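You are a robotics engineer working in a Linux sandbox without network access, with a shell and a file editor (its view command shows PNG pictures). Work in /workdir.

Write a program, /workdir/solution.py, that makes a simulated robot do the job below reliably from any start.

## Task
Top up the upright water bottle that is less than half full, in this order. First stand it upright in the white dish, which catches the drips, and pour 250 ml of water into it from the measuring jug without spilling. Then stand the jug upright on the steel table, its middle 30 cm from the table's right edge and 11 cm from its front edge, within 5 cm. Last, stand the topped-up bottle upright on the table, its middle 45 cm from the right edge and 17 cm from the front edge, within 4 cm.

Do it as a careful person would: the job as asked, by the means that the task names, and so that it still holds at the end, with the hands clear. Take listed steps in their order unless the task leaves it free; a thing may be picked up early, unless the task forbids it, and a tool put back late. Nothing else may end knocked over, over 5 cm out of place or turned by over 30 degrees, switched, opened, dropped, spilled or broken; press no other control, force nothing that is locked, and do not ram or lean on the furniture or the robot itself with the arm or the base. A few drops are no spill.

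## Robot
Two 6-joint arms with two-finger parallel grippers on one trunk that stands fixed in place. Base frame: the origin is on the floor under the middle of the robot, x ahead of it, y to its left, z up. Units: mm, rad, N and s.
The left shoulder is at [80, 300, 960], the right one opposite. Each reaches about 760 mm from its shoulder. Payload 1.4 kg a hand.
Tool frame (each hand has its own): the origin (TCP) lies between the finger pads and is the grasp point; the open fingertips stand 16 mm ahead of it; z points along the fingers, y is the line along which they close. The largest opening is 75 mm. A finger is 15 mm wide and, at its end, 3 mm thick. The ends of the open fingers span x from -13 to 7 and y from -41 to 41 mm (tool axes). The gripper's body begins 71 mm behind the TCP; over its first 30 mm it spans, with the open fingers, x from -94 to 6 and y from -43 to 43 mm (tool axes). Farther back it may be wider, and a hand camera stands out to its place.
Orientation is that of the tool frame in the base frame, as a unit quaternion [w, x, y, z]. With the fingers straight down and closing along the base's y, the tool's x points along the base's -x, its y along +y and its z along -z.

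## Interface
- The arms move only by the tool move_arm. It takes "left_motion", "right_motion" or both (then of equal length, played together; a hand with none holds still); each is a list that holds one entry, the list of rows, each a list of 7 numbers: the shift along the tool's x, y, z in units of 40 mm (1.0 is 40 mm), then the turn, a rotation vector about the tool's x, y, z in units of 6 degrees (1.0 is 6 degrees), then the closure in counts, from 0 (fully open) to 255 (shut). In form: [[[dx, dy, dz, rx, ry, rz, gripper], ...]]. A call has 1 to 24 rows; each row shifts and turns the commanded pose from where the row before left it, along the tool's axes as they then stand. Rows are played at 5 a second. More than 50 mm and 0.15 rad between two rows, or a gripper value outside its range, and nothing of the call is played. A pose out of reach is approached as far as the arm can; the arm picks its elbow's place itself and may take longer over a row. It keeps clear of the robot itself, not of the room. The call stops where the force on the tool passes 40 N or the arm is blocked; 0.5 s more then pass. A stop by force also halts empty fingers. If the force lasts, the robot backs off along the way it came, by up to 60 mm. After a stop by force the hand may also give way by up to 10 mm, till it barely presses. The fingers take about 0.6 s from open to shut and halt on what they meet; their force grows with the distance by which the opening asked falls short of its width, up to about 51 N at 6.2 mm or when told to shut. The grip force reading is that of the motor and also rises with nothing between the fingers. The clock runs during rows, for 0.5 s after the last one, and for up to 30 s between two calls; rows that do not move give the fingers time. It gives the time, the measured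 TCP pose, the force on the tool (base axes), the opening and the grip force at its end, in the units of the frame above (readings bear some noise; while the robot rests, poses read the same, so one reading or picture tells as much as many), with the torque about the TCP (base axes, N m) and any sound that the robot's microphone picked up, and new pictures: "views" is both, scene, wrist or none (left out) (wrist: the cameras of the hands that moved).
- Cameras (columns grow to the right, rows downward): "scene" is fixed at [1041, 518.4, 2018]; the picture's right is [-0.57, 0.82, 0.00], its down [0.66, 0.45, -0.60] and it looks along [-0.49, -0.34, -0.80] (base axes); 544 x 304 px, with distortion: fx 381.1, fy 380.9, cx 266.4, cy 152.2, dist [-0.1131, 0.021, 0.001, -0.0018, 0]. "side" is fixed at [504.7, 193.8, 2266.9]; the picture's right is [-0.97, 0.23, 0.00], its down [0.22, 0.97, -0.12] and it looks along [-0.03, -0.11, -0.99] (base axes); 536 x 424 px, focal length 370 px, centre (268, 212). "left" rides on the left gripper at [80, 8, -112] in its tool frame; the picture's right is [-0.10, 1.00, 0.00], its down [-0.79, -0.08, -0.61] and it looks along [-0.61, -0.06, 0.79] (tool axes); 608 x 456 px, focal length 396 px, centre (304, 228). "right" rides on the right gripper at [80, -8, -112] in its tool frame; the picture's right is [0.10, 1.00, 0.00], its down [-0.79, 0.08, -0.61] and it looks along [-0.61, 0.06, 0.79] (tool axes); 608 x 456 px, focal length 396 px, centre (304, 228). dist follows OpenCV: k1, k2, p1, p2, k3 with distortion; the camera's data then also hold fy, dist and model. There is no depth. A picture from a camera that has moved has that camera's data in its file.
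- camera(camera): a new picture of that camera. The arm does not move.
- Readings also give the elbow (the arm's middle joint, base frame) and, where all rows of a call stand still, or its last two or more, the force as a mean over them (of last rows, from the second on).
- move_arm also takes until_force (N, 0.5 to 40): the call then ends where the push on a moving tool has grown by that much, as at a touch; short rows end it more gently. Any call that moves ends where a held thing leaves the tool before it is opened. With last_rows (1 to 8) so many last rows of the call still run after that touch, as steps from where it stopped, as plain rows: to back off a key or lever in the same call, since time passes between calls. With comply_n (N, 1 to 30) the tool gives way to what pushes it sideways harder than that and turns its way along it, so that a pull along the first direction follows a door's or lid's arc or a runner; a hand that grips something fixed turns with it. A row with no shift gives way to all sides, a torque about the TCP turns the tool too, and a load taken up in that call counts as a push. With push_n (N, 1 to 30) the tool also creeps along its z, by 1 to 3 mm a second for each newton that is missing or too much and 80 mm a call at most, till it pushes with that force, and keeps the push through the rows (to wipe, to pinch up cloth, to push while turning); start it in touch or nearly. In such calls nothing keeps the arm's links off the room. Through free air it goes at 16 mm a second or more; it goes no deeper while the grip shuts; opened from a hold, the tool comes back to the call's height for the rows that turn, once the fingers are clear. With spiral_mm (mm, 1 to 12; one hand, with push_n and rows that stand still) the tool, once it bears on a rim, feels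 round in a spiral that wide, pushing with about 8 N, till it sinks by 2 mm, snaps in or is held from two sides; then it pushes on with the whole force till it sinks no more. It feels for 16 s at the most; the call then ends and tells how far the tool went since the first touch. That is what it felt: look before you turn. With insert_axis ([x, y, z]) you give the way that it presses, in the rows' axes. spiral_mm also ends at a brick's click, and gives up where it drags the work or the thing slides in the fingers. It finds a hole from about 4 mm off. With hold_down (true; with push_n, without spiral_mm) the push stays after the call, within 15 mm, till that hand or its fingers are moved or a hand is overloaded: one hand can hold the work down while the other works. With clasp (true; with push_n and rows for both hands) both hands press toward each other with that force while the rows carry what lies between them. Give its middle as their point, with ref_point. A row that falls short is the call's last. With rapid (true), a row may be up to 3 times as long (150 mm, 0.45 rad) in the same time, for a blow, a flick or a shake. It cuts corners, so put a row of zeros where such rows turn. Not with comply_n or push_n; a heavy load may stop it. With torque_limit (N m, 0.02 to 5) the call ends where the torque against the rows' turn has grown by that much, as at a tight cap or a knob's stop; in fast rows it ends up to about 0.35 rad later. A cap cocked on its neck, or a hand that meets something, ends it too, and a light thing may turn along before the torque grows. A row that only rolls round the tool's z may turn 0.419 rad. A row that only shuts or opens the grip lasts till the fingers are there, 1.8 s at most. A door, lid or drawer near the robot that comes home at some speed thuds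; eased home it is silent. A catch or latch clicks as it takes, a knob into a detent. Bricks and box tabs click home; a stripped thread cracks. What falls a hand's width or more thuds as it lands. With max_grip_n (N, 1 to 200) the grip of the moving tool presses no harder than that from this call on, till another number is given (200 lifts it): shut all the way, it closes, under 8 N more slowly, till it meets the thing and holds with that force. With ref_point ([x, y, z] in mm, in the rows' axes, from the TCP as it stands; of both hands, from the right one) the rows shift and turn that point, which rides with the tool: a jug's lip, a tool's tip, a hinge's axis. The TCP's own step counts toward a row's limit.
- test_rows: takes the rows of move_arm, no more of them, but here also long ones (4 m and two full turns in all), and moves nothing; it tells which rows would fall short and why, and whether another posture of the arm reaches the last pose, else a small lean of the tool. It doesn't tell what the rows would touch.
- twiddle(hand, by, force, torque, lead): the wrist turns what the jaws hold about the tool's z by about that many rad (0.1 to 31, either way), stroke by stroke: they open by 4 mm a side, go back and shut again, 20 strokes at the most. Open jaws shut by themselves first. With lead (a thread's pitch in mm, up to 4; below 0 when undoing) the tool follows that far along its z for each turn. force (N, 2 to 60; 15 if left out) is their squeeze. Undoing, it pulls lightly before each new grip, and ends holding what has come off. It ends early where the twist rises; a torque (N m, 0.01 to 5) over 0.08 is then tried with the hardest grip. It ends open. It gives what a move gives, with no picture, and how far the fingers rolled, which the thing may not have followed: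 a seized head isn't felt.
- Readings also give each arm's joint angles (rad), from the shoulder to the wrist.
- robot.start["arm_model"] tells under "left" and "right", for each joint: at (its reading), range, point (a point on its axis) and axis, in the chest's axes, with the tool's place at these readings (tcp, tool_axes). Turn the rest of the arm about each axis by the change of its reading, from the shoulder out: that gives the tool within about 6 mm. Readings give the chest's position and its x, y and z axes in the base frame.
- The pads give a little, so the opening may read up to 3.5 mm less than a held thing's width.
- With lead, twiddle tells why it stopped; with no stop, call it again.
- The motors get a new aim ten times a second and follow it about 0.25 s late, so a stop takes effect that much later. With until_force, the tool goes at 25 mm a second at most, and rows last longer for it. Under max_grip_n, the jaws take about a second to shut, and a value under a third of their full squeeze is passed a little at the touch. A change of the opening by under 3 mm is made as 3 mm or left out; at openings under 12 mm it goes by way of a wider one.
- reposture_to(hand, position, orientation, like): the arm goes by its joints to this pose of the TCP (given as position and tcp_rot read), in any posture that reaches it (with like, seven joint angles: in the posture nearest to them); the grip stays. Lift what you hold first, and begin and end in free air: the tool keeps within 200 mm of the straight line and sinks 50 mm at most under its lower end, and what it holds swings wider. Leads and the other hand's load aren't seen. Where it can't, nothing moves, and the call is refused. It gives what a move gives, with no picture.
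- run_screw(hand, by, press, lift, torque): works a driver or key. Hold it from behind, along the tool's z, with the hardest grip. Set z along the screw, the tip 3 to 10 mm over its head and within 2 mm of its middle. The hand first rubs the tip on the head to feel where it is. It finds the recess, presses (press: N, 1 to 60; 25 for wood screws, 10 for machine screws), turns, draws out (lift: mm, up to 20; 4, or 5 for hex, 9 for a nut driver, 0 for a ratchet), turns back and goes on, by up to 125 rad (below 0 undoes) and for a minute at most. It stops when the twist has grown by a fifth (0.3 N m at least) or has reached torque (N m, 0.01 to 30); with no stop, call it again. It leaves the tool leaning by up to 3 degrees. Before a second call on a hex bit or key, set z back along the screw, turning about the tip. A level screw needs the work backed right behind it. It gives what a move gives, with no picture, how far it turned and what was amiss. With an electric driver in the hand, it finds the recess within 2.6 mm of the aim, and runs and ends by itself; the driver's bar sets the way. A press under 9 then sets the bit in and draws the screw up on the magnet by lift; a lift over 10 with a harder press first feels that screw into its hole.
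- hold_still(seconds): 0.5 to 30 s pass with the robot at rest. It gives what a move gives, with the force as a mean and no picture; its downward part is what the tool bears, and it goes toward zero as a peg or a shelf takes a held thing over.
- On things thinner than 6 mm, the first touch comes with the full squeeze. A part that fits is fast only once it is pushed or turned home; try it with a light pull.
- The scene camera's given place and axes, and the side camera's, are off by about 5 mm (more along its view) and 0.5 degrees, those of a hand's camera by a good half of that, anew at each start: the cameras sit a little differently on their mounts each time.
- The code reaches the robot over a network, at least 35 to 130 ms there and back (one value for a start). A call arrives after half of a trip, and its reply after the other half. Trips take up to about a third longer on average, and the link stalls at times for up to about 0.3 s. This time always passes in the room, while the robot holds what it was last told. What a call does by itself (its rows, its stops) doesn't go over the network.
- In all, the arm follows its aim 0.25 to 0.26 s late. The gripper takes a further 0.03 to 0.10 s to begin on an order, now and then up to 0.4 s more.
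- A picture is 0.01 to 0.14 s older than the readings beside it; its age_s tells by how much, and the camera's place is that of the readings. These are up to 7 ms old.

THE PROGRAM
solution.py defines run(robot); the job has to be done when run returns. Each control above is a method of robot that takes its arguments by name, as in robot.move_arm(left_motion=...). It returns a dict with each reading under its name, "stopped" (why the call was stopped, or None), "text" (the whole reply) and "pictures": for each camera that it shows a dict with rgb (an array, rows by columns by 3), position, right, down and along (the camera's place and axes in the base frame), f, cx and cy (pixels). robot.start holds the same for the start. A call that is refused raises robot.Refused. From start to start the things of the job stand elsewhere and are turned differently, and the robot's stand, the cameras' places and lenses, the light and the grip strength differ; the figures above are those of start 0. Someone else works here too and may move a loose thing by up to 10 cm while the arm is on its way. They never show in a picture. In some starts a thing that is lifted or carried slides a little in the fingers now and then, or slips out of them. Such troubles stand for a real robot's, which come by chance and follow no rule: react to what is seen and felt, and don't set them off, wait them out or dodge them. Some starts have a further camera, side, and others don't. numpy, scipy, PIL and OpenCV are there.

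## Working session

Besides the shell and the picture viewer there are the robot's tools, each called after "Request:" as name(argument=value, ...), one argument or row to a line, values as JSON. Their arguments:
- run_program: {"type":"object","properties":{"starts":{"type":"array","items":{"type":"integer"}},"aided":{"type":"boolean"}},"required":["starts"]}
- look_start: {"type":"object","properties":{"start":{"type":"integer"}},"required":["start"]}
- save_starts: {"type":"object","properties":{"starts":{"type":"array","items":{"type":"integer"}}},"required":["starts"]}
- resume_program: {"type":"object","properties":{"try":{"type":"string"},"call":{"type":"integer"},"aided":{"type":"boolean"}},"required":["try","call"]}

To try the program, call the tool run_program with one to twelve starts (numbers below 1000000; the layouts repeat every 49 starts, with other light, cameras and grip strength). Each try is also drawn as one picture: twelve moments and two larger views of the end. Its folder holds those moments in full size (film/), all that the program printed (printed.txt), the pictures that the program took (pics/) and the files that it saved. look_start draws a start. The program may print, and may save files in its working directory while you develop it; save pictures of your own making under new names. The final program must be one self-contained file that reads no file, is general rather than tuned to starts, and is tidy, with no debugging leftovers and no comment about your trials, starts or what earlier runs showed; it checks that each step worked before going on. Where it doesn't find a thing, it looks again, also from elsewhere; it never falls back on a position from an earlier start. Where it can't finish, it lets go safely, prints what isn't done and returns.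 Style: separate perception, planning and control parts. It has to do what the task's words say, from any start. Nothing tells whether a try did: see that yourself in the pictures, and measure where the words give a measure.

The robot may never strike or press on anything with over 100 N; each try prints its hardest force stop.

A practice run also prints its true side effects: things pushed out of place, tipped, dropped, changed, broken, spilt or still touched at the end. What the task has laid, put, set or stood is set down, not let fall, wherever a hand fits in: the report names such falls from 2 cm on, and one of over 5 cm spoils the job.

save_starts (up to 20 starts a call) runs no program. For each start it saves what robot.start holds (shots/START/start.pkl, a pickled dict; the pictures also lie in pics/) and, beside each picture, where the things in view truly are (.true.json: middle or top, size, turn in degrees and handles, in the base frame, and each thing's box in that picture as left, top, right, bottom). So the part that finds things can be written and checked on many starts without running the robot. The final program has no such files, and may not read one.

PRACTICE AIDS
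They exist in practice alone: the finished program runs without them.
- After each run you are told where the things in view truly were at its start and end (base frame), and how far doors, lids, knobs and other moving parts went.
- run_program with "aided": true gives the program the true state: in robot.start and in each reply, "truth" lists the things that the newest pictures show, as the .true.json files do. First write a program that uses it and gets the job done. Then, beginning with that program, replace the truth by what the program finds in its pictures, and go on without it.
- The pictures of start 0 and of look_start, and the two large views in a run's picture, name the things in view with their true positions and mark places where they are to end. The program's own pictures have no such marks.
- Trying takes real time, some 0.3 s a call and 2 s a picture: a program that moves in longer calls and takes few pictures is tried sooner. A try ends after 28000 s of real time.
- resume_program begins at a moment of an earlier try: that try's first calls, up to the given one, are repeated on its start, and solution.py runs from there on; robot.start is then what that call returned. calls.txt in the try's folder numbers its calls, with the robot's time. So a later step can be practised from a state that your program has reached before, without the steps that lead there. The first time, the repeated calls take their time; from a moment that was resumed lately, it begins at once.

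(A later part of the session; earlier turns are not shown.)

```bash
cd /workdir; cat src/55_lookout.py src/70_arm.py
```

```text
WORK_LOW, WORK_HIGH = np.array([10.0, 70.0, 0.0]), np.array([310.0, 850.0, 0.0])  # from the table's corner


def rating(fit):
    return fit.score * min(fit.share / 0.7, 1) ** 0.5 if fit else -1


class Gauge:
    """Reads the water level in the bottle. The water shows lighter up to the far edge of its surface."""
    LEVELS = np.arange(12.0, 212.0)
    ARC = rad(np.arange(-50, 51, 5))

    def __init__(self):
        self.votes = np.zeros(len(self.LEVELS))
        self.first = self.level = None
        self.arcs = self.reference = self.reference_level = None

    def _arcs(self, frame):
        """For each level, the edge of the surface that shows uppermost."""
        eye = origin(inverse(frame))
        angles = bearing(eye) + np.pi * (eye[2] > self.LEVELS)[:, None] + self.ARC
        radii = BOTTLE.radius_at(self.LEVELS) - BOTTLE.WALL
        return apply(frame, heading(angles) * radii[:, None, None] + self.LEVELS[:, None, None] * UP)

    @staticmethod
    def _lightness(picture, arcs):
        return picture.sample(picture.pixels(arcs))[..., :2].mean(-1)

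    @staticmethod
    def _steps(lightness):
        """How much lighter it is just below each level than just above."""
        kernel = np.r_[np.ones(5), 0, -np.ones(5)][:, None] / 5
        return cv2.filter2D(lightness, -1, kernel, borderType=cv2.BORDER_REPLICATE)

    def note(self, picture, frame, blockers):
        """Counts one more picture toward the level before pouring."""
        if self.first is None:
            arcs = self._arcs(frame)
            seen = cv2.erode(np.uint8(picture.sees(arcs, blockers)), np.ones((11, 1)))
            self.votes += np.median(self._steps(self._lightness(picture, arcs)) * seen, 1) / norm(origin(frame)) ** 2
            self.level = self.LEVELS[np.argmax(self.votes * (self.LEVELS < 130))]

    def start(self, picture, frame):
        """Takes the picture that later ones from the same place are compared with."""
        self.first = self.level if self.first is None else self.first
        self.arcs, self.reference_level = self._arcs(frame), self.level
        self.reference = picture

    def read(self, picture):
        exposure = np.median((picture.log - self.reference.log)[::4, ::4, :2][picture.clear[::4, ::4]])
        change = self._lightness(picture, self.arcs) - self._lightness(self.reference, self.arcs) - exposure
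        amounts = np.abs(np.median(change, 1))
        above = self.LEVELS > self.reference_level
        votes = np.cumsum((np.minimum(amounts, 0.14) - 0.07) * above) + 5 * self._steps(amounts[:, None])[:, 0] * above
        near = (self.LEVELS >= max(self.level - 12, self.reference_level)) & (self.LEVELS < self.level + 25)
        best = np.argmax(np.where(near, votes, -np.inf))
        self.level = self.LEVELS[best] if votes[best] > 0.3 else self.LEVELS[near][0]

    @property
    def poured(self):
        return 0.0 if self.first is None else BOTTLE.volume(self.level) - BOTTLE.volume(self.first)


class Lookout:
    """Brings the world up to date with pictures from the hand cameras."""
    FAIR = {"table": 0.26, "dish": 0.28, "bottle": 0.2, "jug": 0.17}  # scores of a fit that is believed
    NEW = {"table": 0.33, "dish": 0.36, "bottle": 0.29, "jug": 0.23}  # ratings of one in a new place
    SURE = {"dish": 0.45, "bottle": 0.33, "jug": 0.3}  # and of one that needs no search for a better
    NUDGE = 130.0  # how far from its place a thing is sought again
    STARTLING = 4.5  # standard deviations

    def __init__(self, robot, world):
        self.robot, self.world, self.gauge = robot, world, Gauge()
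        self.yaw_votes = np.zeros(len(YAWS))

    def picture(self, limb, scale=1.0):
        return Picture(limb.hand, self.robot.camera(camera=limb.hand)["pictures"][limb.hand], limb.opening, scale)

    def find_table(self, limb):
        """Seeks the table's front right corner. Tells whether it was seen."""
        world, picture = self.world, self.picture(limb)
        frame, spread = world.forecast(limb, world.table)
        spread[:2, :2] /= 4
        fit = max((fit_shape(picture, CORNER, frame @ pose(offset), spread, self._blockers(limb, world.table))
                   for offset in lattice((-60, 0, 60), (-60, 0, 60))), key=rating)
        if rating(fit) > self.NEW["table"]:
            world.absorb(limb, world.table, fit)
            world.table.found = True
        return world.table.found

    def look(self, limb, things):
        """Takes a picture and tells which of the things it shows. Known ones go first, for they tell
        where the camera is."""
        picture = self.picture(limb)
        known, new = ([thing for thing in things if thing.found == found] for found in (True, False))
        seen = [thing for thing in known if self.locate(limb, picture, thing)]
        self.track(limb, picture, self.world.table)
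        return seen + [thing for thing in new if self.locate(limb, picture, thing)]

    def glance(self, limb, thing):
        """A look at what lies right before the limb's own fingers."""
        return self.track(limb, self.picture(limb, 0.5), thing)

    def track(self, limb, picture, thing, tries=3, least=0.0):
        """Refines a thing's pose where it is expected. Gives the fit's score, or 0 if it wasn't seen there."""
        fit = self._fit_in_place(limb, picture, thing, thing.shape, tries)
        if not fit or fit.score < max(self.FAIR[thing.name], least) or fit.surprise > self.STARTLING:
            return 0.0
        self.world.absorb(limb, thing, fit)
        return fit.score

    def locate(self, limb, picture, thing):
        """Like track, but also finds a thing that is new, has been moved or has slid in the fingers."""
        world = self.world
        if thing.sure and picture.sees(apply(inverse(limb.camera()) @ thing.pose, thing.shape.skin)).mean() < 0.35:
            return False
        shape = BARE_JUG if thing is world.jug and not thing.holder else thing.shape
        fit = self._fit_in_place(limb, picture, thing, shape, 3) if thing.found else None
        fit = None if fit and fit.share < 0.3 else fit
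        anew = bool(fit) and fit.surprise > self.STARTLING
        if anew or rating(fit) < self.SURE[thing.name]:
            other = self._fit_slid(limb, picture, thing) if thing.holder else self._search(limb, picture, thing, shape)
            if rating(other) > max(rating(fit) + 0.03, self.NEW[thing.name]):
                fit = self._refit(limb, picture, thing, shape, other) if thing.found else None
                anew = rating(fit) < rating(other) - 0.04 or fit.surprise > self.STARTLING
                fit = other if anew else fit
        if rating(fit) < (self.NEW if anew else self.FAIR)[thing.name]:
            return False
        if anew and thing.sure and not thing.holder and apart(origin(limb.camera() @ fit.frame), thing.spot) < 15:
            return True
        if anew:
            self._restart(limb, thing, fit)
        if shape is BARE_JUG:
            self._find_handle(limb, picture, fit)
            fit = self._refit(limb, picture, thing, thing.shape, fit, level=True) or fit
        world.absorb(limb, thing, fit)
        thing.sighted(origin(limb.camera()), anew)
        if thing is world.bottle and thing.sure:
            self.gauge.note(picture, inverse(limb.camera()) @ thing.pose, self._blockers(limb, thing))
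        return True

    def _blockers(self, limb, thing):
        world, back = self.world, inverse(limb.camera())
        opaque = [other for other in (world.dish, world.bottle) if other.found and other is not thing]
        return [(world.other(limb).balls(), back)] + [(other.shape, back @ other.pose) for other in opaque]

    def _fit_in_place(self, limb, picture, thing, shape, tries):
        """With no tries, the contours are only drawn to the nearest edges."""
        frame, spread = self.world.forecast(limb, thing)
        blockers = self._blockers(limb, thing)
        if not tries:
            return refine_fit(picture, shape, frame, spread, np.zeros(6), blockers)
        return fit_shape(picture, shape, frame, spread, blockers, tries)

    def _refit(self, limb, picture, thing, shape, fit, level=False):
        """A fit once more, under the present estimate. A round thing's turn is taken from that."""
        frame, spread = self.world.forecast(limb, thing)
        turn = standing((0, 0, 0), yaw_of(inverse(fit.frame) @ frame) if level or shape.ROUND else 0.0)
        return refine_fit(picture, shape, frame, spread, step_between(frame, fit.frame @ turn),
                          self._blockers(limb, thing))

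    def _fit_slid(self, limb, picture, thing):
        frame, spread = self.world.forecast(limb, thing)
        return fit_shape(picture, thing.shape, frame, spread + thing.slide(3), self._blockers(limb, thing), tries=5)

    def _search(self, limb, picture, thing, shape):
        world, blockers = self.world, self._blockers(limb, thing)
        low, high = world.table.spot + WORK_LOW, world.table.spot + WORK_HIGH
        if thing.found and thing.first_eye is None:
            low, high = np.maximum(low, thing.spot - self.NUDGE), np.minimum(high, thing.spot + self.NUDGE)
        turn = np.degrees(np.sqrt(np.linalg.eigvalsh(world.forecast(limb, world.table)[1][3:, 3:]).max()))
        fits = []
        for frame in scan(picture, shape, inverse(limb.camera()) @ pose(UP * TABLE_HEIGHT), low, high, blockers, 4):
            spread = variances(3, (turn, turn, 0.1))
            spread[:3, :3] += np.outer(*[origin(inverse(frame)) * 0.02] * 2)
            fit = fit_shape(picture, shape, frame, spread, blockers, tries=2)
            if fit and fit.share > 0.55 and tinted_share(picture, shape, fit.frame, blockers) > 0.8:
                fits.append(fit)
        return max(fits, key=rating, default=None)

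    def _restart(self, limb, thing, fit):
        """Lets go of the earlier estimate of a thing's pose."""
        if thing.holder:
            self.world.loosen(thing, thing.slide(3))
            return
        frame = limb.camera() @ fit.frame
        if thing is self.world.jug:
            thing.shape, self.yaw_votes = BARE_JUG, 0 * self.yaw_votes
        self.world.stand(thing, origin(frame), yaw_of(frame), 40)

    def _find_handle(self, limb, picture, fit):
        """Notes how the standing jug is turned, once the pictures of it agree on that."""
        jug = self.world.jug
        if jug.shape is JUG and not jug.sure:
            self.yaw_votes = 0.25 * (np.abs(wrap(YAWS - yaw_of(jug.pose))) < rad(15))
        unturned = fit.frame @ standing((0, 0, 0), -yaw_of(limb.camera() @ fit.frame))
        self.yaw_votes = 0.7 * self.yaw_votes + yaw_votes(picture, unturned, self._blockers(limb, jug))
        yaw = YAWS[np.argmax(self.yaw_votes)]
        lead = self.yaw_votes.max() - self.yaw_votes[np.abs(wrap(YAWS - yaw)) > rad(24)].max()
        if lead > 0.3 and (jug.shape is BARE_JUG or abs(wrap(yaw - yaw_of(jug.pose))) > rad(10)):
            jug.shape = JUG
            self.world.turn(jug, yaw, 5)


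# ======================================================================================
# Control: the motion of one soft arm
# ======================================================================================

Pace = namedtuple("Pace", "shift turn")  # for each row
BRISK, STEADY, GENTLE = Pace(42, 0.13), Pace(18, 0.07), Pace(9, 0.04)
LADEN, STRIDING = Pace(24, 0.07), Pace(90, 0.3)  # for each reposture


class Arm:
    """Leads a limb through wanted postures. Its command runs ahead of them by the sag under the
    load and by a trim that makes up for friction."""
    LARGEST_LEAD = 65.0  # move_arm takes a command far ahead of the tool for a blocked arm

    def __init__(self, robot, world, limb):
        self.robot, self.world, self.limb = robot, world, limb
        self.goal = self.command = limb.posture
        self.trim = np.zeros(6)
        self.closure = 0.0

    def follow(self, postures, pace, weight=None):
        """Goes through the postures, while the borne weight changes evenly to the given one."""
        limb, chain = self.limb, self.limb.chain
        weights = np.linspace(limb.weight, limb.weight if weight is None else weight, len(postures) + 1)[1:]
        if weights[-1] < limb.weight:
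            trims = self.trim * (weights / limb.weight)[:, None]
        else:
            trims = np.tile(self.trim, (len(postures), 1))
        commands = postures + weights[:, None] * chain.sag(postures, limb.centre) + trims
        commands = np.r_[[self.command], np.clip(commands, chain.low, chain.high - 0.01)]
        leads = norm(origin(chain.forward(commands[1:])[0]) - origin(chain.forward(postures)[0]))
        by_rows = max(leads.max(), self.world.other(limb).lead) < self.LARGEST_LEAD
        self.goal, self.trim, limb.weight, limb.lead = postures[-1], trims[-1], weights[-1], leads[-1]
        if by_rows:
            self._play(self._spaced(commands, pace, ease=True))
        else:
            for command in self._spaced(commands, LADEN if limb.weight else STRIDING, ease=False)[1:]:
                self._reposture(command)

    def move(self, tools, pace, weight=None):
        """Takes the tool on straight lines through these true poses."""
        corners = np.r_[[self.limb.tool(self.goal)], np.reshape(tools, (-1, 4, 4))]
        count = int(norm(np.diff(origin(corners), axis=0)).max() / 20) + 2
        before, self.limb.weight = self.limb.weight, self.limb.weight if weight is None else weight
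        postures, misses = self.limb.solve(line_between(corners[:-1], corners[1:], count).reshape(-1, 4, 4))
        self.limb.weight = before
        if misses.max() > 8 or self.limb.chain.margin(postures).min() < -0.2:
            raise Setback(f"the {self.limb.hand} hand can't get there")
        self.follow(postures, pace, weight)

    def travel(self, postures):
        self.trim = np.zeros(6)
        self.follow(postures, BRISK)

    def miss(self, point=(0, 0, 0)):
        """How far a point of the tool lies off its wanted place."""
        return apply(self.limb.tool(), point) - apply(self.limb.tool(self.goal), point)

    def take_up(self, share):
        """Adds a share of the joints' lag to the trim."""
        self.trim = np.clip(self.trim + share * (self.goal - self.limb.posture), -0.12, 0.12)

    def settle(self, tolerance, point=(0, 0, 0), rounds=3):
        for _ in range(rounds):
            if norm(self.miss(point)) < tolerance:
                return
            self.take_up(0.7)
            self.follow(self.goal[None], STEADY)

    def weigh(self):
        """The weight that the hanging load has, by how far the joints give way to it."""
        limb = self.limb
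        sag = limb.chain.sag(limb.posture, limb.centre)
        return (sag * Chain.STIFFNESS) @ (self.command - limb.posture) / ((sag * Chain.STIFFNESS) @ sag)

    def open(self, width, wait=True):
        self.closure = 255 * (1 - width / 75)
        if wait:
            self._play(np.array([self.command] * 3))

    def shut(self, force):
        self.closure = 255.0
        self._play(np.array([self.command] * 6), max_grip_n=force)

    def _spaced(self, commands, pace, ease):
        """The way through the commands, cut into steps that keep the pace."""
        def at(places):
            return np.stack([np.interp(places, np.arange(len(commands)), joint) for joint in commands.T], 1)

        places = np.linspace(0, len(commands) - 1, 40 + 4 * len(commands))
        tools = self.limb.chain.forward(at(places))[0]
        steps = step_between(tools[:-1], tools[1:])
        effort = np.r_[0, np.cumsum(np.maximum(norm(steps[:, :3]) / pace.shift, norm(steps[:, 3:]) / pace.turn) + 1e-9)]
        count = int(np.ceil(effort[-1]))
        sizes = np.r_[0.5, np.ones(count - 1), 0.5] if ease and effort[-1] > 0.5 else np.ones(count)
        return at(np.interp(np.r_[0, np.cumsum(sizes)] * effort[-1] / sizes.sum(), effort, places))

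    def _play(self, commands, **options):
        tools = self.limb.chain.forward(commands)[0]
        rows = step_between(tools[:-1], tools[1:]) / np.repeat([40, rad(6)], 3)
        rows = np.c_[rows, np.full(len(rows), self.closure)].tolist()
        for first in range(0, len(rows), 24):
            motion = {self.limb.hand + "_motion": [rows[first:first + 24]]}
            self._done(self.robot.move_arm(**motion, **options), commands[min(first + 24, len(rows))])

    def _reposture(self, command):
        tool = self.limb.chain.forward(command)[0]
        self._done(self.robot.reposture_to(
            hand=self.limb.hand, position=origin(tool).tolist(), like=np.insert(command, 2, 0).tolist(),
            orientation=np.roll(Rotation.from_matrix(tool[:3, :3]).as_quat(), 1).tolist()), command)

    def _done(self, reply, command):
        self.world.read(reply)
        self.command = command
        if reply["stopped"]:
            self.goal = self.command = self.limb.posture
            self.trim, self.limb.lead = np.zeros(6), 0.0
            raise Setback(f"the {self.limb.hand} arm stopped: {reply['stopped']}")
```

```bash
cd /workdir; cat src/60_plan.py
```

```text
# ======================================================================================
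# Planning: clearances, views, routes, grips and places
# ======================================================================================

LIFT = {"bottle": 62.0, "jug": 35.0}

Grip = namedtuple("Grip", "frame stand_off opening force widths")
Grip.__doc__ = """The tool's poses in the thing's frame, the opening to come with, the squeeze, and the
range of openings that tell of a good hold."""


def unease(value, comfort):
    """0 where the value is comfortable, 1 where it is nil, and more below that."""
    return np.maximum(1 - value / comfort, 0) ** 2


def best_posture(cost, draws, width, size):
    """A search by random draws that close in on the best ones."""
    for spread in np.geomspace(width, width / 5, 7):
        best = draws[np.argsort(cost(draws))[:size // 12]]
        parents = np.repeat(best, 12, 0)
        strides = RANDOM.normal(size=(len(parents), 1)) * 0.3 * (RANDOM.permutation(parents) - parents)
        draws = np.r_[best, parents + strides + RANDOM.normal(size=parents.shape) * spread]
    return draws[np.argmin(cost(draws))]


class Room:
    """What one limb and its load have to keep clear of."""
    FURNITURE = np.array([  # boxes from the table's corner
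        [(0, -600, -900), (900, 1400, 0)],  # the table
        [(-30, -600, 0), (900, -10, 60)], [(100, -600, 0), (900, 70, 900)],  # the pump and its post
        [(285, 480, 0), (900, 1400, 130)], [(340, 370, 0), (900, 1400, 130)],  # the heap of bottles
        [(395, 0, 0), (900, 1400, 280)]])
    UNSEEN = np.array([[(-70, -60, 0), (400, 950, 240)]])
    TRUNK = np.array([[(-120, -370, 0), (130, 370, 1000)], [(-60, -60, 0), (60, 60, 2000)]])

    def __init__(self, world, limb, without=(), places=(), postures=None):
        """places are (thing, pose) pairs to come, postures those that the other limb will take.
        While a thing is missing, the hand keeps above all that may stand on the table."""
        self.limb, other = limb, world.other(limb)
        boxes = self.FURNITURE if all(thing.found for thing in world.loose) else np.r_[self.FURNITURE, self.UNSEEN]
        self.boxes = np.r_[boxes + world.table.spot, self.TRUNK]
        things = [(thing, thing.pose) for thing in world.loose
                  if thing.found and thing not in without and thing.holder is not limb]
        self.solids = [(thing.shape, inverse(frame)) for thing, frame in things + list(places)]
        postures = other.posture[None] if postures is None else postures
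        balls = other.balls(postures)
        self.arm = Balls(balls.centres.reshape(-1, 3), np.tile(balls.radii, len(postures)))

    def distance(self, points, table=True):
        boxes = self.boxes if table else self.boxes[1:]
        each = points[..., None, :]
        gaps = [box_distance(np.maximum(boxes[:, 0] - each, each - boxes[:, 1])).min(-1)]
        gaps += [shape.distance(apply(back, points)) for shape, back in self.solids]
        if len(self.arm.radii):
            gaps.append((pair_distances(points, self.arm.centres) - self.arm.radii).min(-1))
        return np.min(gaps, 0)

    def clearance(self, postures, opening=75.0, table=True):
        balls = self.limb.balls(postures, opening)
        return (self.distance(balls.centres, table) - balls.radii).min(-1)

    def load_clearance(self, thing, frames):
        return self.distance(apply(frames, thing.shape.skin), table=False).min(-1)

    def strain(self, tools, opening, weight=0.0, centre=np.zeros(3)):
        """0 for tool poses that are easily reached and free, 1 or more for those that can't be used.
        The grips are high enough to clear the table."""
        chain = self.limb.chain
        postures, misses = self.limb.solve(tools)
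        margin = np.minimum(chain.margin(postures), chain.margin(postures + weight * chain.sag(postures, centre)))
        gaps = self.clearance(postures, opening, table=False)
        return np.minimum(misses / 2 + unease(margin, 0.2) + unease(gaps, 25), 10)


def pair_distances(points, others):
    return np.sqrt(np.maximum(norm(points)[..., None] ** 2 + norm(others) ** 2 - 2 * points @ others.T, 0))


NOWHERE = np.zeros((0, 6))


def from_above(eyes):
    return 1.5 * unease(eyes[:, 2] - TABLE_HEIGHT, 380)


class Scout:
    """Plans where an empty hand goes to look, and by which route."""

    def __init__(self, world):
        self.world = world

    def view(self, room, sights, liking, shunned=()):
        """A posture from which the sets of points show large, unhidden and against the bare table.
        liking rates the camera's place; shunned are places that were of no use."""
        limb = room.limb

        def cost(postures):
            cameras = limb.camera(postures)
            eyes = origin(cameras)
            total = (3 * unease(room.clearance(postures), 70) + unease(limb.chain.margin(postures), 0.15)
                     + 0.1 * norm(postures - limb.posture))
            total += sum(self._sight_cost(room, cameras, points) for points in sights) / len(sights)
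            total += sum(2 * unease(norm(eyes - eye), 200) for eye in shunned)
            return total + liking(eyes)

        best = best_posture(cost, self._aimed_postures(limb, np.concatenate(sights).mean(0)), 0.06, 360)
        return limb.posture if cost(limb.posture[None])[0] < cost(best[None])[0] + 0.15 else best

    @staticmethod
    def _aimed_postures(limb, target):
        """Random postures that have the target in the clear part of the picture."""
        azimuths, dips, rolls, distances, offsets = RANDOM.uniform(
            (-1.6, 0.1, -2.1, 260, 0.1), (1.6, 1.4, 2.1, 560, 0.45), (2500, 5)).T
        sights = tool_pose(target, bearing(target - limb.shoulder) + azimuths, dips)
        cameras = (sights @ standing(np.outer(-distances, UP), rolls + np.pi / 2)
                   @ pose(axes=rotation(np.outer(offsets, (-1, 0, 0)))))
        postures, misses = limb.chain.solve(cameras @ inverse(limb.mount))
        return np.r_[[limb.posture], postures[(misses < 30) & (limb.chain.margin(postures) > -0.15)]]

    def _sight_cost(self, room, cameras, points):
        points = points[::max(len(points) // 20, 1)]
        eyes = origin(cameras)[:, None]
        inside = room.limb.lens.depth_in_view(apply(inverse(cameras), points))
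        hidden = np.clip(1 - inside / 25, 0, 1) + np.maximum(-inside, 0) / 500
        blocked = np.clip(1 - room.arm.sight_gaps(eyes, points[::5]).min(-1) / 20, 0, 1)
        rays = points - eyes
        behind = points + rays * ((points[:, 2] - TABLE_HEIGHT) / np.maximum(-rays[..., 2], 1))[..., None]
        x, y, _ = np.moveaxis(behind - self.world.table.spot, -1, 0)
        cluttered = np.clip(np.maximum.reduce([(x - 280) / 150, -y / 300, -x / 600, (y - 1300) / 300]), 0, 1)
        distance = norm(rays.mean(1))
        return (4 * hidden.mean(1) + 2 * blocked.mean(1) + 0.8 * cluttered.mean(1)
                + distance / 400 + 4 * unease(distance, 260))

    def route(self, room, start, goal, opening):
        """Postures that lead to the goal, straight or by one or two stops, or None."""
        def corners(stops):
            rows = np.c_[np.tile(start, (len(stops), 1)), stops, np.tile(goal, (len(stops), 1))]
            return rows.reshape(len(stops), -1, 6)

        def clearances(stops, count):
            ways, shares = corners(stops)[:, :, None], np.linspace(0, 1, count)[:, None]
            return room.clearance(ways[:, :-1] + np.diff(ways, axis=1) * shares, opening).reshape(len(stops), -1)

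        def cost(stops):
            ways = corners(stops)
            return (norm(np.diff(ways, axis=1)).sum(1) + 3 * (unease(clearances(stops, 9), 40) ** 2).sum(1)
                    + 10 * unease(room.limb.chain.margin(ways[:, 1:-1]), 0.1).sum(1))

        gaps = clearances(np.zeros((1, 0)), 50)[0]
        ends = min(gaps[0], gaps[-1])
        if gaps.min() > min(30, ends - 3):
            return goal[None]
        for count in (1, 2, 2):
            shares = RANDOM.uniform(size=(300, count, 1))
            scatter = RANDOM.normal(size=(300, count, 6)) * RANDOM.uniform(0.1, 0.6, (300, 1, 1))
            draws = (start + (goal - start) * np.sort(shares, 1) + scatter).reshape(300, -1)
            stops = best_posture(cost, draws, 0.15, 72)
            if clearances(stops[None], 25).min() > min(15, ends - 5):
                return corners(stops[None])[0, 1:]
        return None


class Handler:
    """Plans how the things are gripped, carried and put."""
    NECK_HEIGHT, NECK_PITCHES, NECK_TURNS = 224.0, rad([15, 5, -5]), rad(np.arange(-60, 61, 10))
    BAR = np.array([-94.6, 0.0, 93.0])
    CENTRES = {"bottle": np.array([0.0, 0.0, 60.0]), "jug": np.array([0.0, 0.0, 45.0])}
    JUG_WEIGHT, SLIDING_LOAD, POUR_TILTS = 6.7, 3.0, rad([15, 30, 50, 70])
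    LIP_BEHIND, LIP_CLEARANCE = 3.5, 8.0  # from the middle of the mouth, and from the bottle

    def __init__(self, world):
        self.world = world
        self.pourer = world.limbs["right"]
        frame = self._pinch(self.BAR, np.pi, rad(2.2), 1, rad(14)) @ pose((0, 0, 10))
        self.handle_grip = Grip(frame, frame @ pose((0, 0, -85)), 42, 200, (6, 17))

    def _room(self, limb, *without):
        return Room(self.world, limb, without, postures=NOWHERE)

    def _held_strain(self, room, thing, frames, grips, weight):
        return room.strain(frames @ grips, 25, weight, apply(inverse(grips), self.CENTRES[thing.name]))

    @staticmethod
    def _pinch(point, outward, slant, side, pitch):
        """A tool that closes across a slanted wall, coming along it from one side."""
        lean = pose(axes=rotation((0, slant, 0)))
        return standing(point, outward) @ lean @ tool_pose((0, 0, 0), side * np.pi / 2, pitch)

    # ----- the bottle

    def neck_grip(self, spots, weight):
        """The limb and the grip that best take the bottle to all these spots."""
        bottle, options = self.world.bottle, []
        for limb in self.world.limbs.values():
            room = self._room(limb, bottle)
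            for pitch in self.NECK_PITCHES:
                tools = self._neck_tools(limb, bottle.spot, pitch)
                costs = (self._neck_costs(room, bottle.spot, tools, weight)
                         + room.strain(tools @ pose((0, 0, -80)), 75))
                cost = costs.min() + 0.3 * (self.NECK_PITCHES[0] - pitch) + sum(
                    self._neck_costs(room, spot, self._neck_tools(limb, spot, pitch), weight).min() for spot in spots)
                options.append((cost, limb, inverse(bottle.pose) @ tools[np.argmin(costs)]))
        cost, limb, frame = min(options, key=lambda option: option[0])
        if cost > 4 * (len(spots) + 1):
            raise Setback("the bottle or its place is out of reach")
        return limb, Grip(frame, frame @ pose((0, 0, -80)), 75, 25, (18, 36))

    def _neck_tools(self, limb, spot, pitch):
        return tool_pose(spot + UP * self.NECK_HEIGHT, bearing(spot - limb.shoulder) + self.NECK_TURNS, pitch)

    def _neck_costs(self, room, spot, tools, weight):
        centres = apply(inverse(tools), spot + self.CENTRES["bottle"])
        azimuths = wrap(bearing(tools[:, :3, 2]) - bearing(spot - room.limb.shoulder))
        return (room.strain(tools, 75, weight, centres) + 0.2 * azimuths ** 2
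                + 0.3 * room.strain(shifted(tools, UP * LIFT["bottle"]), 25, weight, centres))

    def bottle_pose(self, bottle, spots):
        """The held bottle's upright pose at the first spot, turned to suit the limb at all of them,
        and the strain of that."""
        limb, grip = bottle.holder, inverse(bottle.frame)
        room = self._room(limb, bottle)
        turns = bearing(spots[0] - limb.shoulder) + self.NECK_TURNS - bearing(grip[:3, 2])
        costs = sum(self._neck_costs(room, spot, standing(spot, turns) @ grip, limb.weight)
                    + room.strain(standing(spot, turns) @ grip @ pose((0, 0, -80)), 75) for spot in spots)
        return standing(spots[0], turns[np.argmin(costs)]), costs.min()

    def dish_spot(self, home):
        """Where the dish has to stand for pouring: where it is, or nearer to the pouring arm."""
        world, dish = self.world, self.world.dish.spot
        ways, turns = combinations(np.arange(20, 161, 15), rad([-50, -25, 0, 25, 50]))
        spots = np.r_[[dish], dish + ways[:, None] * heading(bearing(self.pourer.shoulder - dish) + turns)]
        edge = spots[:, 0] - world.table.spot[0]
        room = self._room(self.pourer, world.dish, world.bottle)
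        costs = (self._pour_costs(spots + DISH.FLOOR)[1].min(1) + apart(spots, dish) / 400
                 + 0.15 * (apart(spots, dish) > 1) + 0.1 * (apart(spots, home) > DISH_LEEWAY - 10))
        costs[1:] += (2 * unease(edge - 40, 25) + unease(apart(spots, world.table.spot + JUG_GOAL) - 90, 70)
                      + 2 * unease(room.load_clearance(world.dish, pose(spots)), 25))[1:]
        return spots[np.argmin(costs)]

    def last_spots(self, home, dish_stays=False):
        """Where the dish and the bottle end: each within its leeway, and apart from one another."""
        world = self.world
        goal, dish = world.table.spot + BOTTLE_GOAL, world.dish.spot
        offsets = lattice(np.arange(-48, 49, 3), np.arange(-48, 49, 3))
        dishes = dish[None] if dish_stays else np.r_[[dish], home + offsets[norm(offsets) < DISH_LEEWAY]]
        bottles = goal + offsets[norm(offsets) < BOTTLE_LEEWAY]
        reach = np.min([apart(bottles, limb.shoulder) for limb in world.limbs.values()
                        if world.bottle.holder in (None, limb)], 0)
        jug_gap = JUG.distance(apply(inverse(world.jug.pose), bottles + UP * 100)) - 32
        bottle_costs = (2 * unease(BOTTLE_LEEWAY - apart(bottles, goal), 22) + apart(bottles, goal) / 200
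                        + unease(730 - reach, 70) + unease(jug_gap, 25))
        dish_costs = (2 * unease(DISH_LEEWAY - apart(dishes, home), 16) + apart(dishes, dish) / 1000
                      + 0.12 * (apart(dishes, dish) > 1) + unease(dishes[:, 0] - world.table.spot[0] - 30, 20)
                      + unease(JUG.distance(apply(inverse(world.jug.pose), dishes + UP * 35)) - 61, 15))
        costs = dish_costs[:, None] + bottle_costs + unease(pair_distances(dishes, bottles) - 90, 18)
        best_dish, best_bottle = np.unravel_index(np.argmin(costs), costs.shape)
        return dishes[best_dish], bottles[best_bottle]

    # ----- the jug

    def handle_strain(self, frames):
        """How hard it is to lift the jug by its handle at these poses."""
        room, grip, jug = self._room(self.pourer, self.world.jug), self.handle_grip, self.world.jug
        return np.maximum.reduce([
            room.strain(frames @ grip.stand_off, grip.opening), room.strain(frames @ grip.frame, grip.opening),
            self._held_strain(room, jug, shifted(frames, UP * LIFT["jug"]), grip.frame, self.JUG_WEIGHT)])

    def rim_stroke(self):
        """A pinch of the rim, and the pose to which it slides the jug so that the handle can be taken."""
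        jug = self.world.jug
        room = self._room(self.pourer, jug)
        angles, sides, pitches = combinations(rad(np.r_[-135:-30:15, 45:150:15]), (-1, 1), rad([15, 25, 40, 55]))
        points = heading(angles) * 58 + np.outer(JUG.LIP[2] - 8 * np.tan(pitches), UP)
        grips = self._pinch(points, angles, JUG.SLANT, sides, pitches) @ pose((0, 0, 4))
        strains = np.maximum(room.strain(jug.pose @ grips, 42), room.strain(jug.pose @ shifted(grips, UP * 55), 42))
        strains += 0.4 * (pitches < rad(20))
        usable = np.argsort(strains)[:np.clip((strains < 0.7).sum(), 1, 36)]
        grips, strains = grips[usable], strains[usable]

        toward = unit((self.pourer.shoulder - jug.spot) * (1, 1, 0))
        shifts = np.r_[np.outer((0, 40, 80), toward), [(0, -50, 0), (0, 50, 0), (50, 0, 0)]]
        picks, turns = combinations(np.arange(len(shifts)), rad(np.arange(-150, 151, 15)))
        shares = np.array([0.25, 0.5, 0.75, 1])
        paths = standing(jug.spot + shifts[picks, None] * shares[:, None], yaw_of(jug.pose) + np.outer(turns, shares))
        ends = paths[:, -1]
        left = self.handle_strain(ends)
        askew = np.abs(wrap(yaw_of(ends) - bearing(origin(ends) - self.pourer.shoulder) - np.pi / 2))
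        edge = origin(ends)[:, 0] - self.world.table.spot[0]
        costs = (2 * np.minimum(left, 1) + askew * np.where(left > 0.5, 1, 0.15) + norm(shifts[picks]) / 200
                 + 0.05 * np.abs(turns) + 2 * unease(room.load_clearance(jug, paths).min(1), 15)
                 + 2 * unease(edge - min(40, edge[0] - 25), 25))
        totals = costs[:, None] + strains + 3 * self._held_strain(room, jug, ends[:, None], grips, self.SLIDING_LOAD)
        best = np.unravel_index(np.argsort(totals, None)[:80], totals.shape)
        paths, grips = paths[best[0]], grips[best[1]]
        tools = paths @ grips[:, None]
        strains = np.maximum(room.strain(tools, 10).max(1), room.strain(shifted(tools[:, -1], UP * 55), 42))
        pick = np.argmin(totals[best] + 3 * strains)
        if strains[pick] < 1 and norm(step_between(jug.pose, paths[pick, -1])) > 0.1:
            return Grip(grips[pick], shifted(grips[pick], UP * 55), 42, 200, (0, 14)), paths[pick]
        raise Setback("the jug can't be turned to the hand")

    def jug_pose(self):
        """The pose at the jug's goal that suits the arm and leaves room for the bottle."""
        world, jug = self.world, self.world.jug
        goal = world.table.spot + JUG_GOAL
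        xs, ys, turns = combinations((-25, 0, 25), (-30, -15, 0, 15), rad(np.arange(45, 150, 15)))
        frames = standing(goal + np.c_[xs, ys, 0 * xs], bearing(goal - self.pourer.shoulder) + turns)
        frames = frames @ pose(-JUG.MIDDLE)
        room = Room(world, self.pourer, [jug], [(world.bottle, pose(world.table.spot + BOTTLE_GOAL))], NOWHERE)
        costs = (self.handle_strain(frames) + unease(room.load_clearance(jug, frames), 45) + np.hypot(xs, ys) / 60
                 + 0.1 * np.abs(turns - np.pi / 2))
        return frames[np.argmin(costs)]

    @classmethod
    def pouring_pose(cls, mouth, azimuth, tilt, back=0.0):
        """The jug with its lip over the mouth (or so far back), as low as is safely clear of the bottle."""
        turn = rotation((0, tilt, 0))
        wall = (resampled(JUG.FRONT, 2)[0] - JUG.LIP) @ turn.T - (cls.LIP_BEHIND, 0, 0)
        radii, heights = BOTTLE.samples.T
        under = np.abs(wall[:, :1]) < radii + cls.LIP_CLEARANCE / 2
        rise = np.where(under, heights - BOTTLE.MOUTH[2] - wall[:, 2:], 0).max() + cls.LIP_CLEARANCE
        lip = mouth - (cls.LIP_BEHIND + back) * heading(azimuth) + rise * UP
        return standing(lip, azimuth) @ pose(axes=turn) @ pose(-JUG.LIP)

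    def _pour_costs(self, spots):
        azimuths = bearing(spots - self.pourer.shoulder)[:, None] + rad(np.arange(45, 101, 11))
        room = self._room(self.pourer, *self.world.loose)
        mouths = spots[:, None] + BOTTLE.MOUTH
        costs = [self._held_strain(room, self.world.jug, self.pouring_pose(mouths, azimuths, tilt),
                                   self.handle_grip.frame, self.JUG_WEIGHT - 2.5 * tilt) for tilt in self.POUR_TILTS]
        return azimuths, np.max(costs, 0)

    def pour_azimuth(self):
        """The direction in which the spout best points at the bottle, and the strain of that."""
        azimuths, costs = self._pour_costs(self.world.bottle.spot[None])
        best = np.argmin(costs[0] + 0.02 * np.abs(np.arange(costs.shape[1]) - 3))
        return azimuths[0, best], costs[0, best]

    # ----- either of them

    def carry_route(self, thing, start, end):
        """Poses that take a held thing from start to end, by a detour where that is easier."""
        limb = thing.holder
        room, grip = Room(self.world, limb), inverse(thing.frame)
        if apart(origin(start), origin(end)) < 40:
            return end[None]
        middle = line_between(start, end, 2)[0]
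        detours = lattice((-100, -50, 0, 50), (-120, -60, 0, 60), (0, 50))
        vias = shifted(middle, detours)
        paths = np.concatenate([line_between(start, vias, 5), line_between(vias, end, 5)], 1)
        gaps = room.load_clearance(thing, paths)
        strains = self._held_strain(room, thing, paths, grip, limb.weight)
        best = np.argmin((unease(gaps, 20) + strains).sum(1) + norm(detours) / 100)
        if gaps[best].min() < min(0, gaps[best, 0], gaps[best, -1]) - 3:
            raise Setback(f"there is no free way for the {thing.name}")
        return paths[best]

    def free_pose(self, thing):
        """The nearest upright pose at which a held thing can be set down."""
        world, limb = self.world, thing.holder
        if thing is world.bottle and world.over_dish(thing.spot):
            return standing(world.dish.spot + DISH.FLOOR, yaw_of(thing.pose))
        room, steps = Room(world, limb), np.arange(-200, 201, 25)
        spots = (thing.spot + lattice(steps, steps)) * (1, 1, 0) + UP * TABLE_HEIGHT
        frames = standing(spots, yaw_of(thing.pose) + bearing(spots - limb.shoulder) - bearing(thing.spot - limb.shoulder))
        costs = (apart(spots, thing.spot) / 200 + 3 * unease(room.load_clearance(thing, frames), 20)
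                 + 3 * unease(spots[:, 0] - world.table.spot[0] - 30, 25)
                 + self._held_strain(room, thing, frames, inverse(thing.frame), limb.weight))
        return frames[np.argmin(costs)]
```

```bash
cd /workdir; cat src/80_skills.py src/85_pour.py
```

```text
# ======================================================================================
# Control: looking, taking, carrying and putting down
# ======================================================================================

class Hands:
    """The two arms at work: one handles a thing while the other one's camera watches."""

    def __init__(self, robot, world):
        self.world = world
        self.lookout, self.scout, self.handler = Lookout(robot, world), Scout(world), Handler(world)
        self.arms = {limb: Arm(robot, world, limb) for limb in world.limbs.values()}
        self.grips = {}  # of the limbs whose fingers are at a thing

    # ----- empty hands

    def rise(self):
        """Brings both hands up from beside the table's front edge."""
        for limb, arm in self.arms.items():
            tool = limb.chain.forward(limb.posture)[0]
            raised = pose(origin(tool) + (-20, 0, 200), rotation((0, -0.6, 0)) @ tool[:3, :3])
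            arm.travel(limb.chain.solve(line_between(tool, raised, 6))[0])

    def go(self, limb, posture, opening=75.0):
        if norm(posture - limb.posture) < 0.02:
            return
        route = self.scout.route(Room(self.world, limb), limb.posture, posture, opening)
        if route is None:
            raise Setback(f"there is no free way for the {limb.hand} hand")
        self.arms[limb].open(opening, wait=False)
        self.arms[limb].travel(route)

    def view(self, limb, sights, liking=from_above, shunned=()):
        self.go(limb, self.scout.view(Room(self.world, limb), sights, liking, shunned))

    def watch(self, limb, tools, places, sights=None, liking=from_above):
        """Takes the other hand to a view of the places, (thing, pose) pairs, and out of the way of
        this limb, whose tool is to pass these poses."""
        watcher = self.world.other(limb)
        postures = np.r_[[limb.posture], limb.solve(np.array(tools))[0]]
        sights = sights or [apply(frame, thing.shape.skin) for thing, frame in places]
        self.go(watcher, self.scout.view(Room(self.world, watcher, places=places, postures=postures), sights, liking))

    def seek(self, thing):
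        """Makes sure of a thing's pose, looking from up to four places."""
        near = min(self.world.limbs.values(), key=lambda limb: apart(limb.shoulder, thing.spot))
        shunned = [] if thing.first_eye is None else [thing.first_eye]
        for limb in (near, self.world.other(near)) * 2:
            self.view(limb, [apply(thing.pose, thing.shape.skin)], shunned=shunned)
            self.lookout.look(limb, self.world.loose)
            if thing.sure:
                return
            shunned.append(origin(limb.camera()))
        thing.found = False
        raise Setback(f"the {thing.name} is not to be seen")

    # ----- taking and letting go

    def take(self, limb, thing, grip, later=(), near=()):
        """Grips a thing. It is to pass the later poses; the near things are kept in view as well."""
        arm, planned = self.arms[limb], thing.pose
        self.watch(limb, [planned @ grip.stand_off] + [frame @ grip.frame for frame in (planned, *later)],
                   [(thing, frame) for frame in (planned, *later)] + [(other, other.pose) for other in near])
        self.go(limb, limb.solve(thing.pose @ grip.stand_off)[0], grip.opening)
        self._make_sure(limb, thing, planned)
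        self.grips[limb] = grip
        arm.take_up(0.7)
        arm.move(thing.pose @ np.array([grip.stand_off, grip.frame]), STEADY)
        self._make_sure(limb, thing, planned)
        arm.take_up(0.7)
        arm.move(thing.pose @ grip.frame, GENTLE)
        arm.settle(3)
        arm.shut(grip.force)
        if not self.holds(limb):
            raise Setback(f"the fingers missed the {thing.name}")
        self.world.attach(thing, limb, origin(grip.frame))
        limb.centre = apply(thing.frame, Handler.CENTRES[thing.name])

    def _make_sure(self, limb, thing, planned):
        """Checks by both cameras that a thing still stands where the grip was planned for."""
        watched = self.lookout.look(self.world.other(limb), [thing])
        step = step_between(planned, thing.pose)
        if not thing.sure or norm(step[:3]) > 25 or not thing.shape.ROUND and abs(step[5]) > rad(15):
            raise Setback(f"the {thing.name} has been moved")
        if not self.lookout.glance(limb, thing) and not watched:
            thing.sure = False
            raise Setback(f"the {thing.name} is not where it was")

    def holds(self, limb):
        narrowest, widest = self.grips[limb].widths
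        return narrowest <= limb.opening <= widest

    def let_go(self, limb):
        """Takes the load off the arm, opens the fingers and draws them back."""
        arm, grip, thing = self.arms[limb], self.grips[limb], self.world.held_by(limb)
        if limb.weight:
            arm.follow(arm.goal[None], STEADY, 0.0)
        if thing:
            self.world.stand(thing, thing.spot, yaw_of(thing.pose), 8)
        arm.open(grip.opening)
        del self.grips[limb]
        arm.move(limb.tool(arm.goal) @ inverse(grip.frame) @ grip.stand_off, STEADY)

    # ----- held things

    def lift(self, thing, weight, height):
        """Takes up a thing's weight, of which a guess is given, and raises it."""
        arm = self.arms[thing.holder]
        arm.follow(arm.goal[None], STEADY, weight)
        arm.move(shifted(thing.holder.tool(arm.goal), UP * height), STEADY)
        for _ in range(3):
            if abs(arm.miss()[2]) > 8 and self.holds(thing.holder):
                arm.follow(arm.goal[None], STEADY, np.clip(arm.weigh(), 0.2, 13))
        self.world.loosen(thing, thing.slide(1))
        self.check(thing)

    def check(self, thing, *near):
        """Makes sure of the hold, and looks how the thing sits in the fingers. Tells which things were seen."""
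        if not self.holds(thing.holder):
            raise Setback(f"the {thing.name} has slipped out")
        return self.lookout.look(self.world.other(thing.holder), [*near, thing])

    def lead(self, thing, frames, pace=STEADY, weight=None):
        """Takes a held thing on straight lines through these poses."""
        self.arms[thing.holder].move(frames @ inverse(thing.frame), pace, weight)

    def carry(self, thing, frame):
        limb = thing.holder
        self.lead(thing, self.handler.carry_route(thing, limb.tool(self.arms[limb].goal) @ thing.frame, frame))
        self.arms[limb].settle(5, origin(thing.frame), rounds=2)

    def hover(self, thing, place, height, *near):
        """Brings a held thing upright above the pose that place() gives by the newest pictures."""
        for _ in range(4):
            self.carry(thing, shifted(place(), UP * height))
            self.check(thing, *near)
            if apart(thing.spot, origin(place())) < 8 and tilt_of(thing.pose) < rad(3.5):
                return
        raise Setback(f"the {thing.name} can't be brought over its place")

    def put(self, thing, frame):
        """Sets a held thing down from above and lets go of it."""
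        limb = thing.holder
        if norm(thing.spot - origin(frame)) > 18:
            self.lead(thing, shifted(frame, UP * 10))
        self.lead(thing, frame, GENTLE)
        self.let_go(limb)

    def free(self, limb):
        """Sets down what the limb holds at the nearest free place, and clears the hand."""
        arm, thing = self.arms[limb], self.world.held_by(limb)
        if thing and limb.weight and self.holds(limb):
            frame = self.handler.free_pose(thing)
            if apart(thing.spot, origin(frame)) > 10:
                self.carry(thing, shifted(frame, UP * LIFT[thing.name]))
            self.put(thing, frame)
        elif limb in self.grips:
            arm.follow(limb.posture[None], STEADY, 0.0)
            self.let_go(limb)


# ======================================================================================
# Control: pouring
# ======================================================================================

class Pour:
    """Tilts the lifted jug about its lip, which the watching camera keeps over the bottle's mouth,
    until the level in the bottle has risen by the amount."""
    FLOW, LEAST_FLOW = 15.0, 4.0  # ml for each s
    BEAT = 1.1  # the time of one step and one picture, and about that of ending the stream
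    SHORTFALL = 10.0
    BACK = 35.0  # of the lip from the mouth, before and after

    def __init__(self, hands):
        self.hands, self.world, self.lookout, self.gauge = hands, hands.world, hands.lookout, hands.lookout.gauge
        self.jug, self.bottle = self.world.jug, self.world.bottle
        self.limb = self.jug.holder
        self.arm, self.watcher = hands.arms[self.limb], self.world.other(self.limb)
        self.water = (self.arm.weigh() - JUG.EMPTY_WEIGHT) / WATER_WEIGHT + self.gauge.poured  # with what is poured
        self.first_weight = self.limb.weight + self.gauge.poured * WATER_WEIGHT
        self.dry_tilt = JUG.brimming_tilt(self.water - self.gauge.poured + 120)  # up to which no water runs
        self.tilt = max(self.dry_tilt - rad(10), 0.0)
        self.azimuth = hands.handler.pour_azimuth()[0]
        self.usual_score, self.blind_looks = 0.0, 0

    def run(self):
        self._approach()
        try:
            for _ in range(3):
                self._stream()
                self._pause()
                if self.gauge.poured > AMOUNT - self.SHORTFALL:
                    break
        finally:
            if self.hands.holds(self.limb):
                self._aim(self.tilt - rad(8))
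                self._aim(self.tilt, self.BACK)

    def _pose(self, tilt, back=0.0):
        return Handler.pouring_pose(apply(self.bottle.pose, BOTTLE.MOUTH), self.azimuth, tilt, back)

    def _approach(self):
        """Brings the jug near, and finds how it lies to the bottle from ahead and then from the side."""
        self._watch(rad(5), [self.jug.pose, *line_between(self.jug.pose, self._pose(self.tilt, self.BACK), 3)])
        self._check_bottle()
        self.hands.carry(self.jug, self._pose(self.tilt, self.BACK))
        self._check_bottle()
        self._watch(rad(60), [self.jug.pose])
        if self.jug not in self._check_bottle():
            raise Setback("the jug's lip is not to be seen")
        self._aim(self.tilt)
        self.gauge.start(self.lookout.picture(self.watcher), inverse(self.watcher.camera()) @ self.bottle.pose)

    def _watch(self, angle, way):
        """Takes the watcher to a view from this angle off the spout's direction."""
        def liking(eyes):
            sights = eyes - apply(self.bottle.pose, BOTTLE.MOUTH)
            return 1.5 * wrap(bearing(sights) - self.azimuth - angle) ** 2 + ((sights[:, 2] - 60) / 120) ** 2

        tilts = [self.tilt, JUG.brimming_tilt(self.water - AMOUNT - 100)]
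        frames = [*way, *(self._pose(tilt) for tilt in tilts)]
        bottle = apply(self.bottle.pose, np.concatenate([circle(30, height, 5)[0] for height in (60, 120, 180, 233)]))
        rims = [apply(self._pose(tilt), JUG.rim[0]) for tilt in tilts]
        self.hands.watch(self.limb, [frame @ inverse(self.jug.frame) for frame in frames],
                         [(self.jug, frame) for frame in frames],
                         [bottle, bottle, *rims, apply(self._pose(self.dry_tilt), JUG.skin)], liking)

    def _check_bottle(self):
        before = self.bottle.spot
        seen = self.hands.check(self.jug, self.bottle)
        if self.bottle not in seen or apart(before, self.bottle.spot) > 20:
            self.bottle.sure = self.world.dish.sure = False
            raise Setback("the bottle is not where it was")
        return seen

    def _stream(self):
        """Tilts on, and more slowly toward the end, till the water on its way makes up the amount."""
        record = [(self.world.clock - self.BEAT, self.gauge.poured)]
        for _ in range(70):
            miss = self._look()
            record = record[-2:] + [(self.world.clock, self.gauge.poured)]
            flow = max(record[-1][1] - record[0][1], 0) / (record[-1][0] - record[0][0])
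            missing = AMOUNT - self.gauge.poured
            if missing < flow * self.BEAT + 2:
                return
            if self.tilt > rad(88) or self.water - JUG.capacity(self.tilt) > self.gauge.poured + 300:
                raise Setback("the level in the bottle doesn't rise")
            wanted = np.clip(missing / 5, self.LEAST_FLOW, self.FLOW)
            release = max(wanted * self.BEAT + 1.1 * (wanted - flow), 0)
            tilt = max(JUG.brimming_tilt(JUG.capacity(self.tilt) - release), min(self.tilt + rad(4), self.dry_tilt))
            self._aim(tilt if miss < 5 or tilt <= self.dry_tilt else self.tilt)
        raise Setback("the pouring takes too long")

    def _pause(self):
        """Ends the stream, lets the last drops fall and reads the calm level."""
        self.dry_tilt = self.tilt - rad(3)
        self._aim(self.tilt - rad(7))
        for _ in range(2):
            self._aim(self.tilt)
            self._look()

    def _look(self):
        """Follows the bottle, the jug and the level. Gives how far the lip is off its place."""
        lookout, watcher = self.lookout, self.watcher
        if not self.hands.holds(self.limb):
            raise Setback("the jug has slipped out")
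        picture = lookout.picture(watcher)
        if not lookout.track(watcher, picture, self.bottle, tries=0):
            self._check_bottle()
        score = lookout.track(watcher, picture, self.jug, tries=0, least=0.8 * self.usual_score)
        seen = score or lookout.locate(watcher, picture, self.jug)
        self.usual_score, self.blind_looks = score, 0 if seen else self.blind_looks + 1
        if self.blind_looks > 3:
            raise Setback("the jug's lip is not to be seen")
        self.gauge.read(picture)
        return apart(apply(self.jug.pose, JUG.LIP), apply(self._pose(self.tilt), JUG.LIP))

    def _aim(self, tilt, back=0.0):
        self.tilt = max(tilt, 0.0)
        self.limb.centre = apply(self.jug.frame, Handler.CENTRES["jug"] + (25 * self.tilt, 0, 0))
        self.arm.take_up(0.5)
        self.hands.lead(self.jug, self._pose(self.tilt, back),
                        weight=self.first_weight - self.gauge.poured * WATER_WEIGHT)
```

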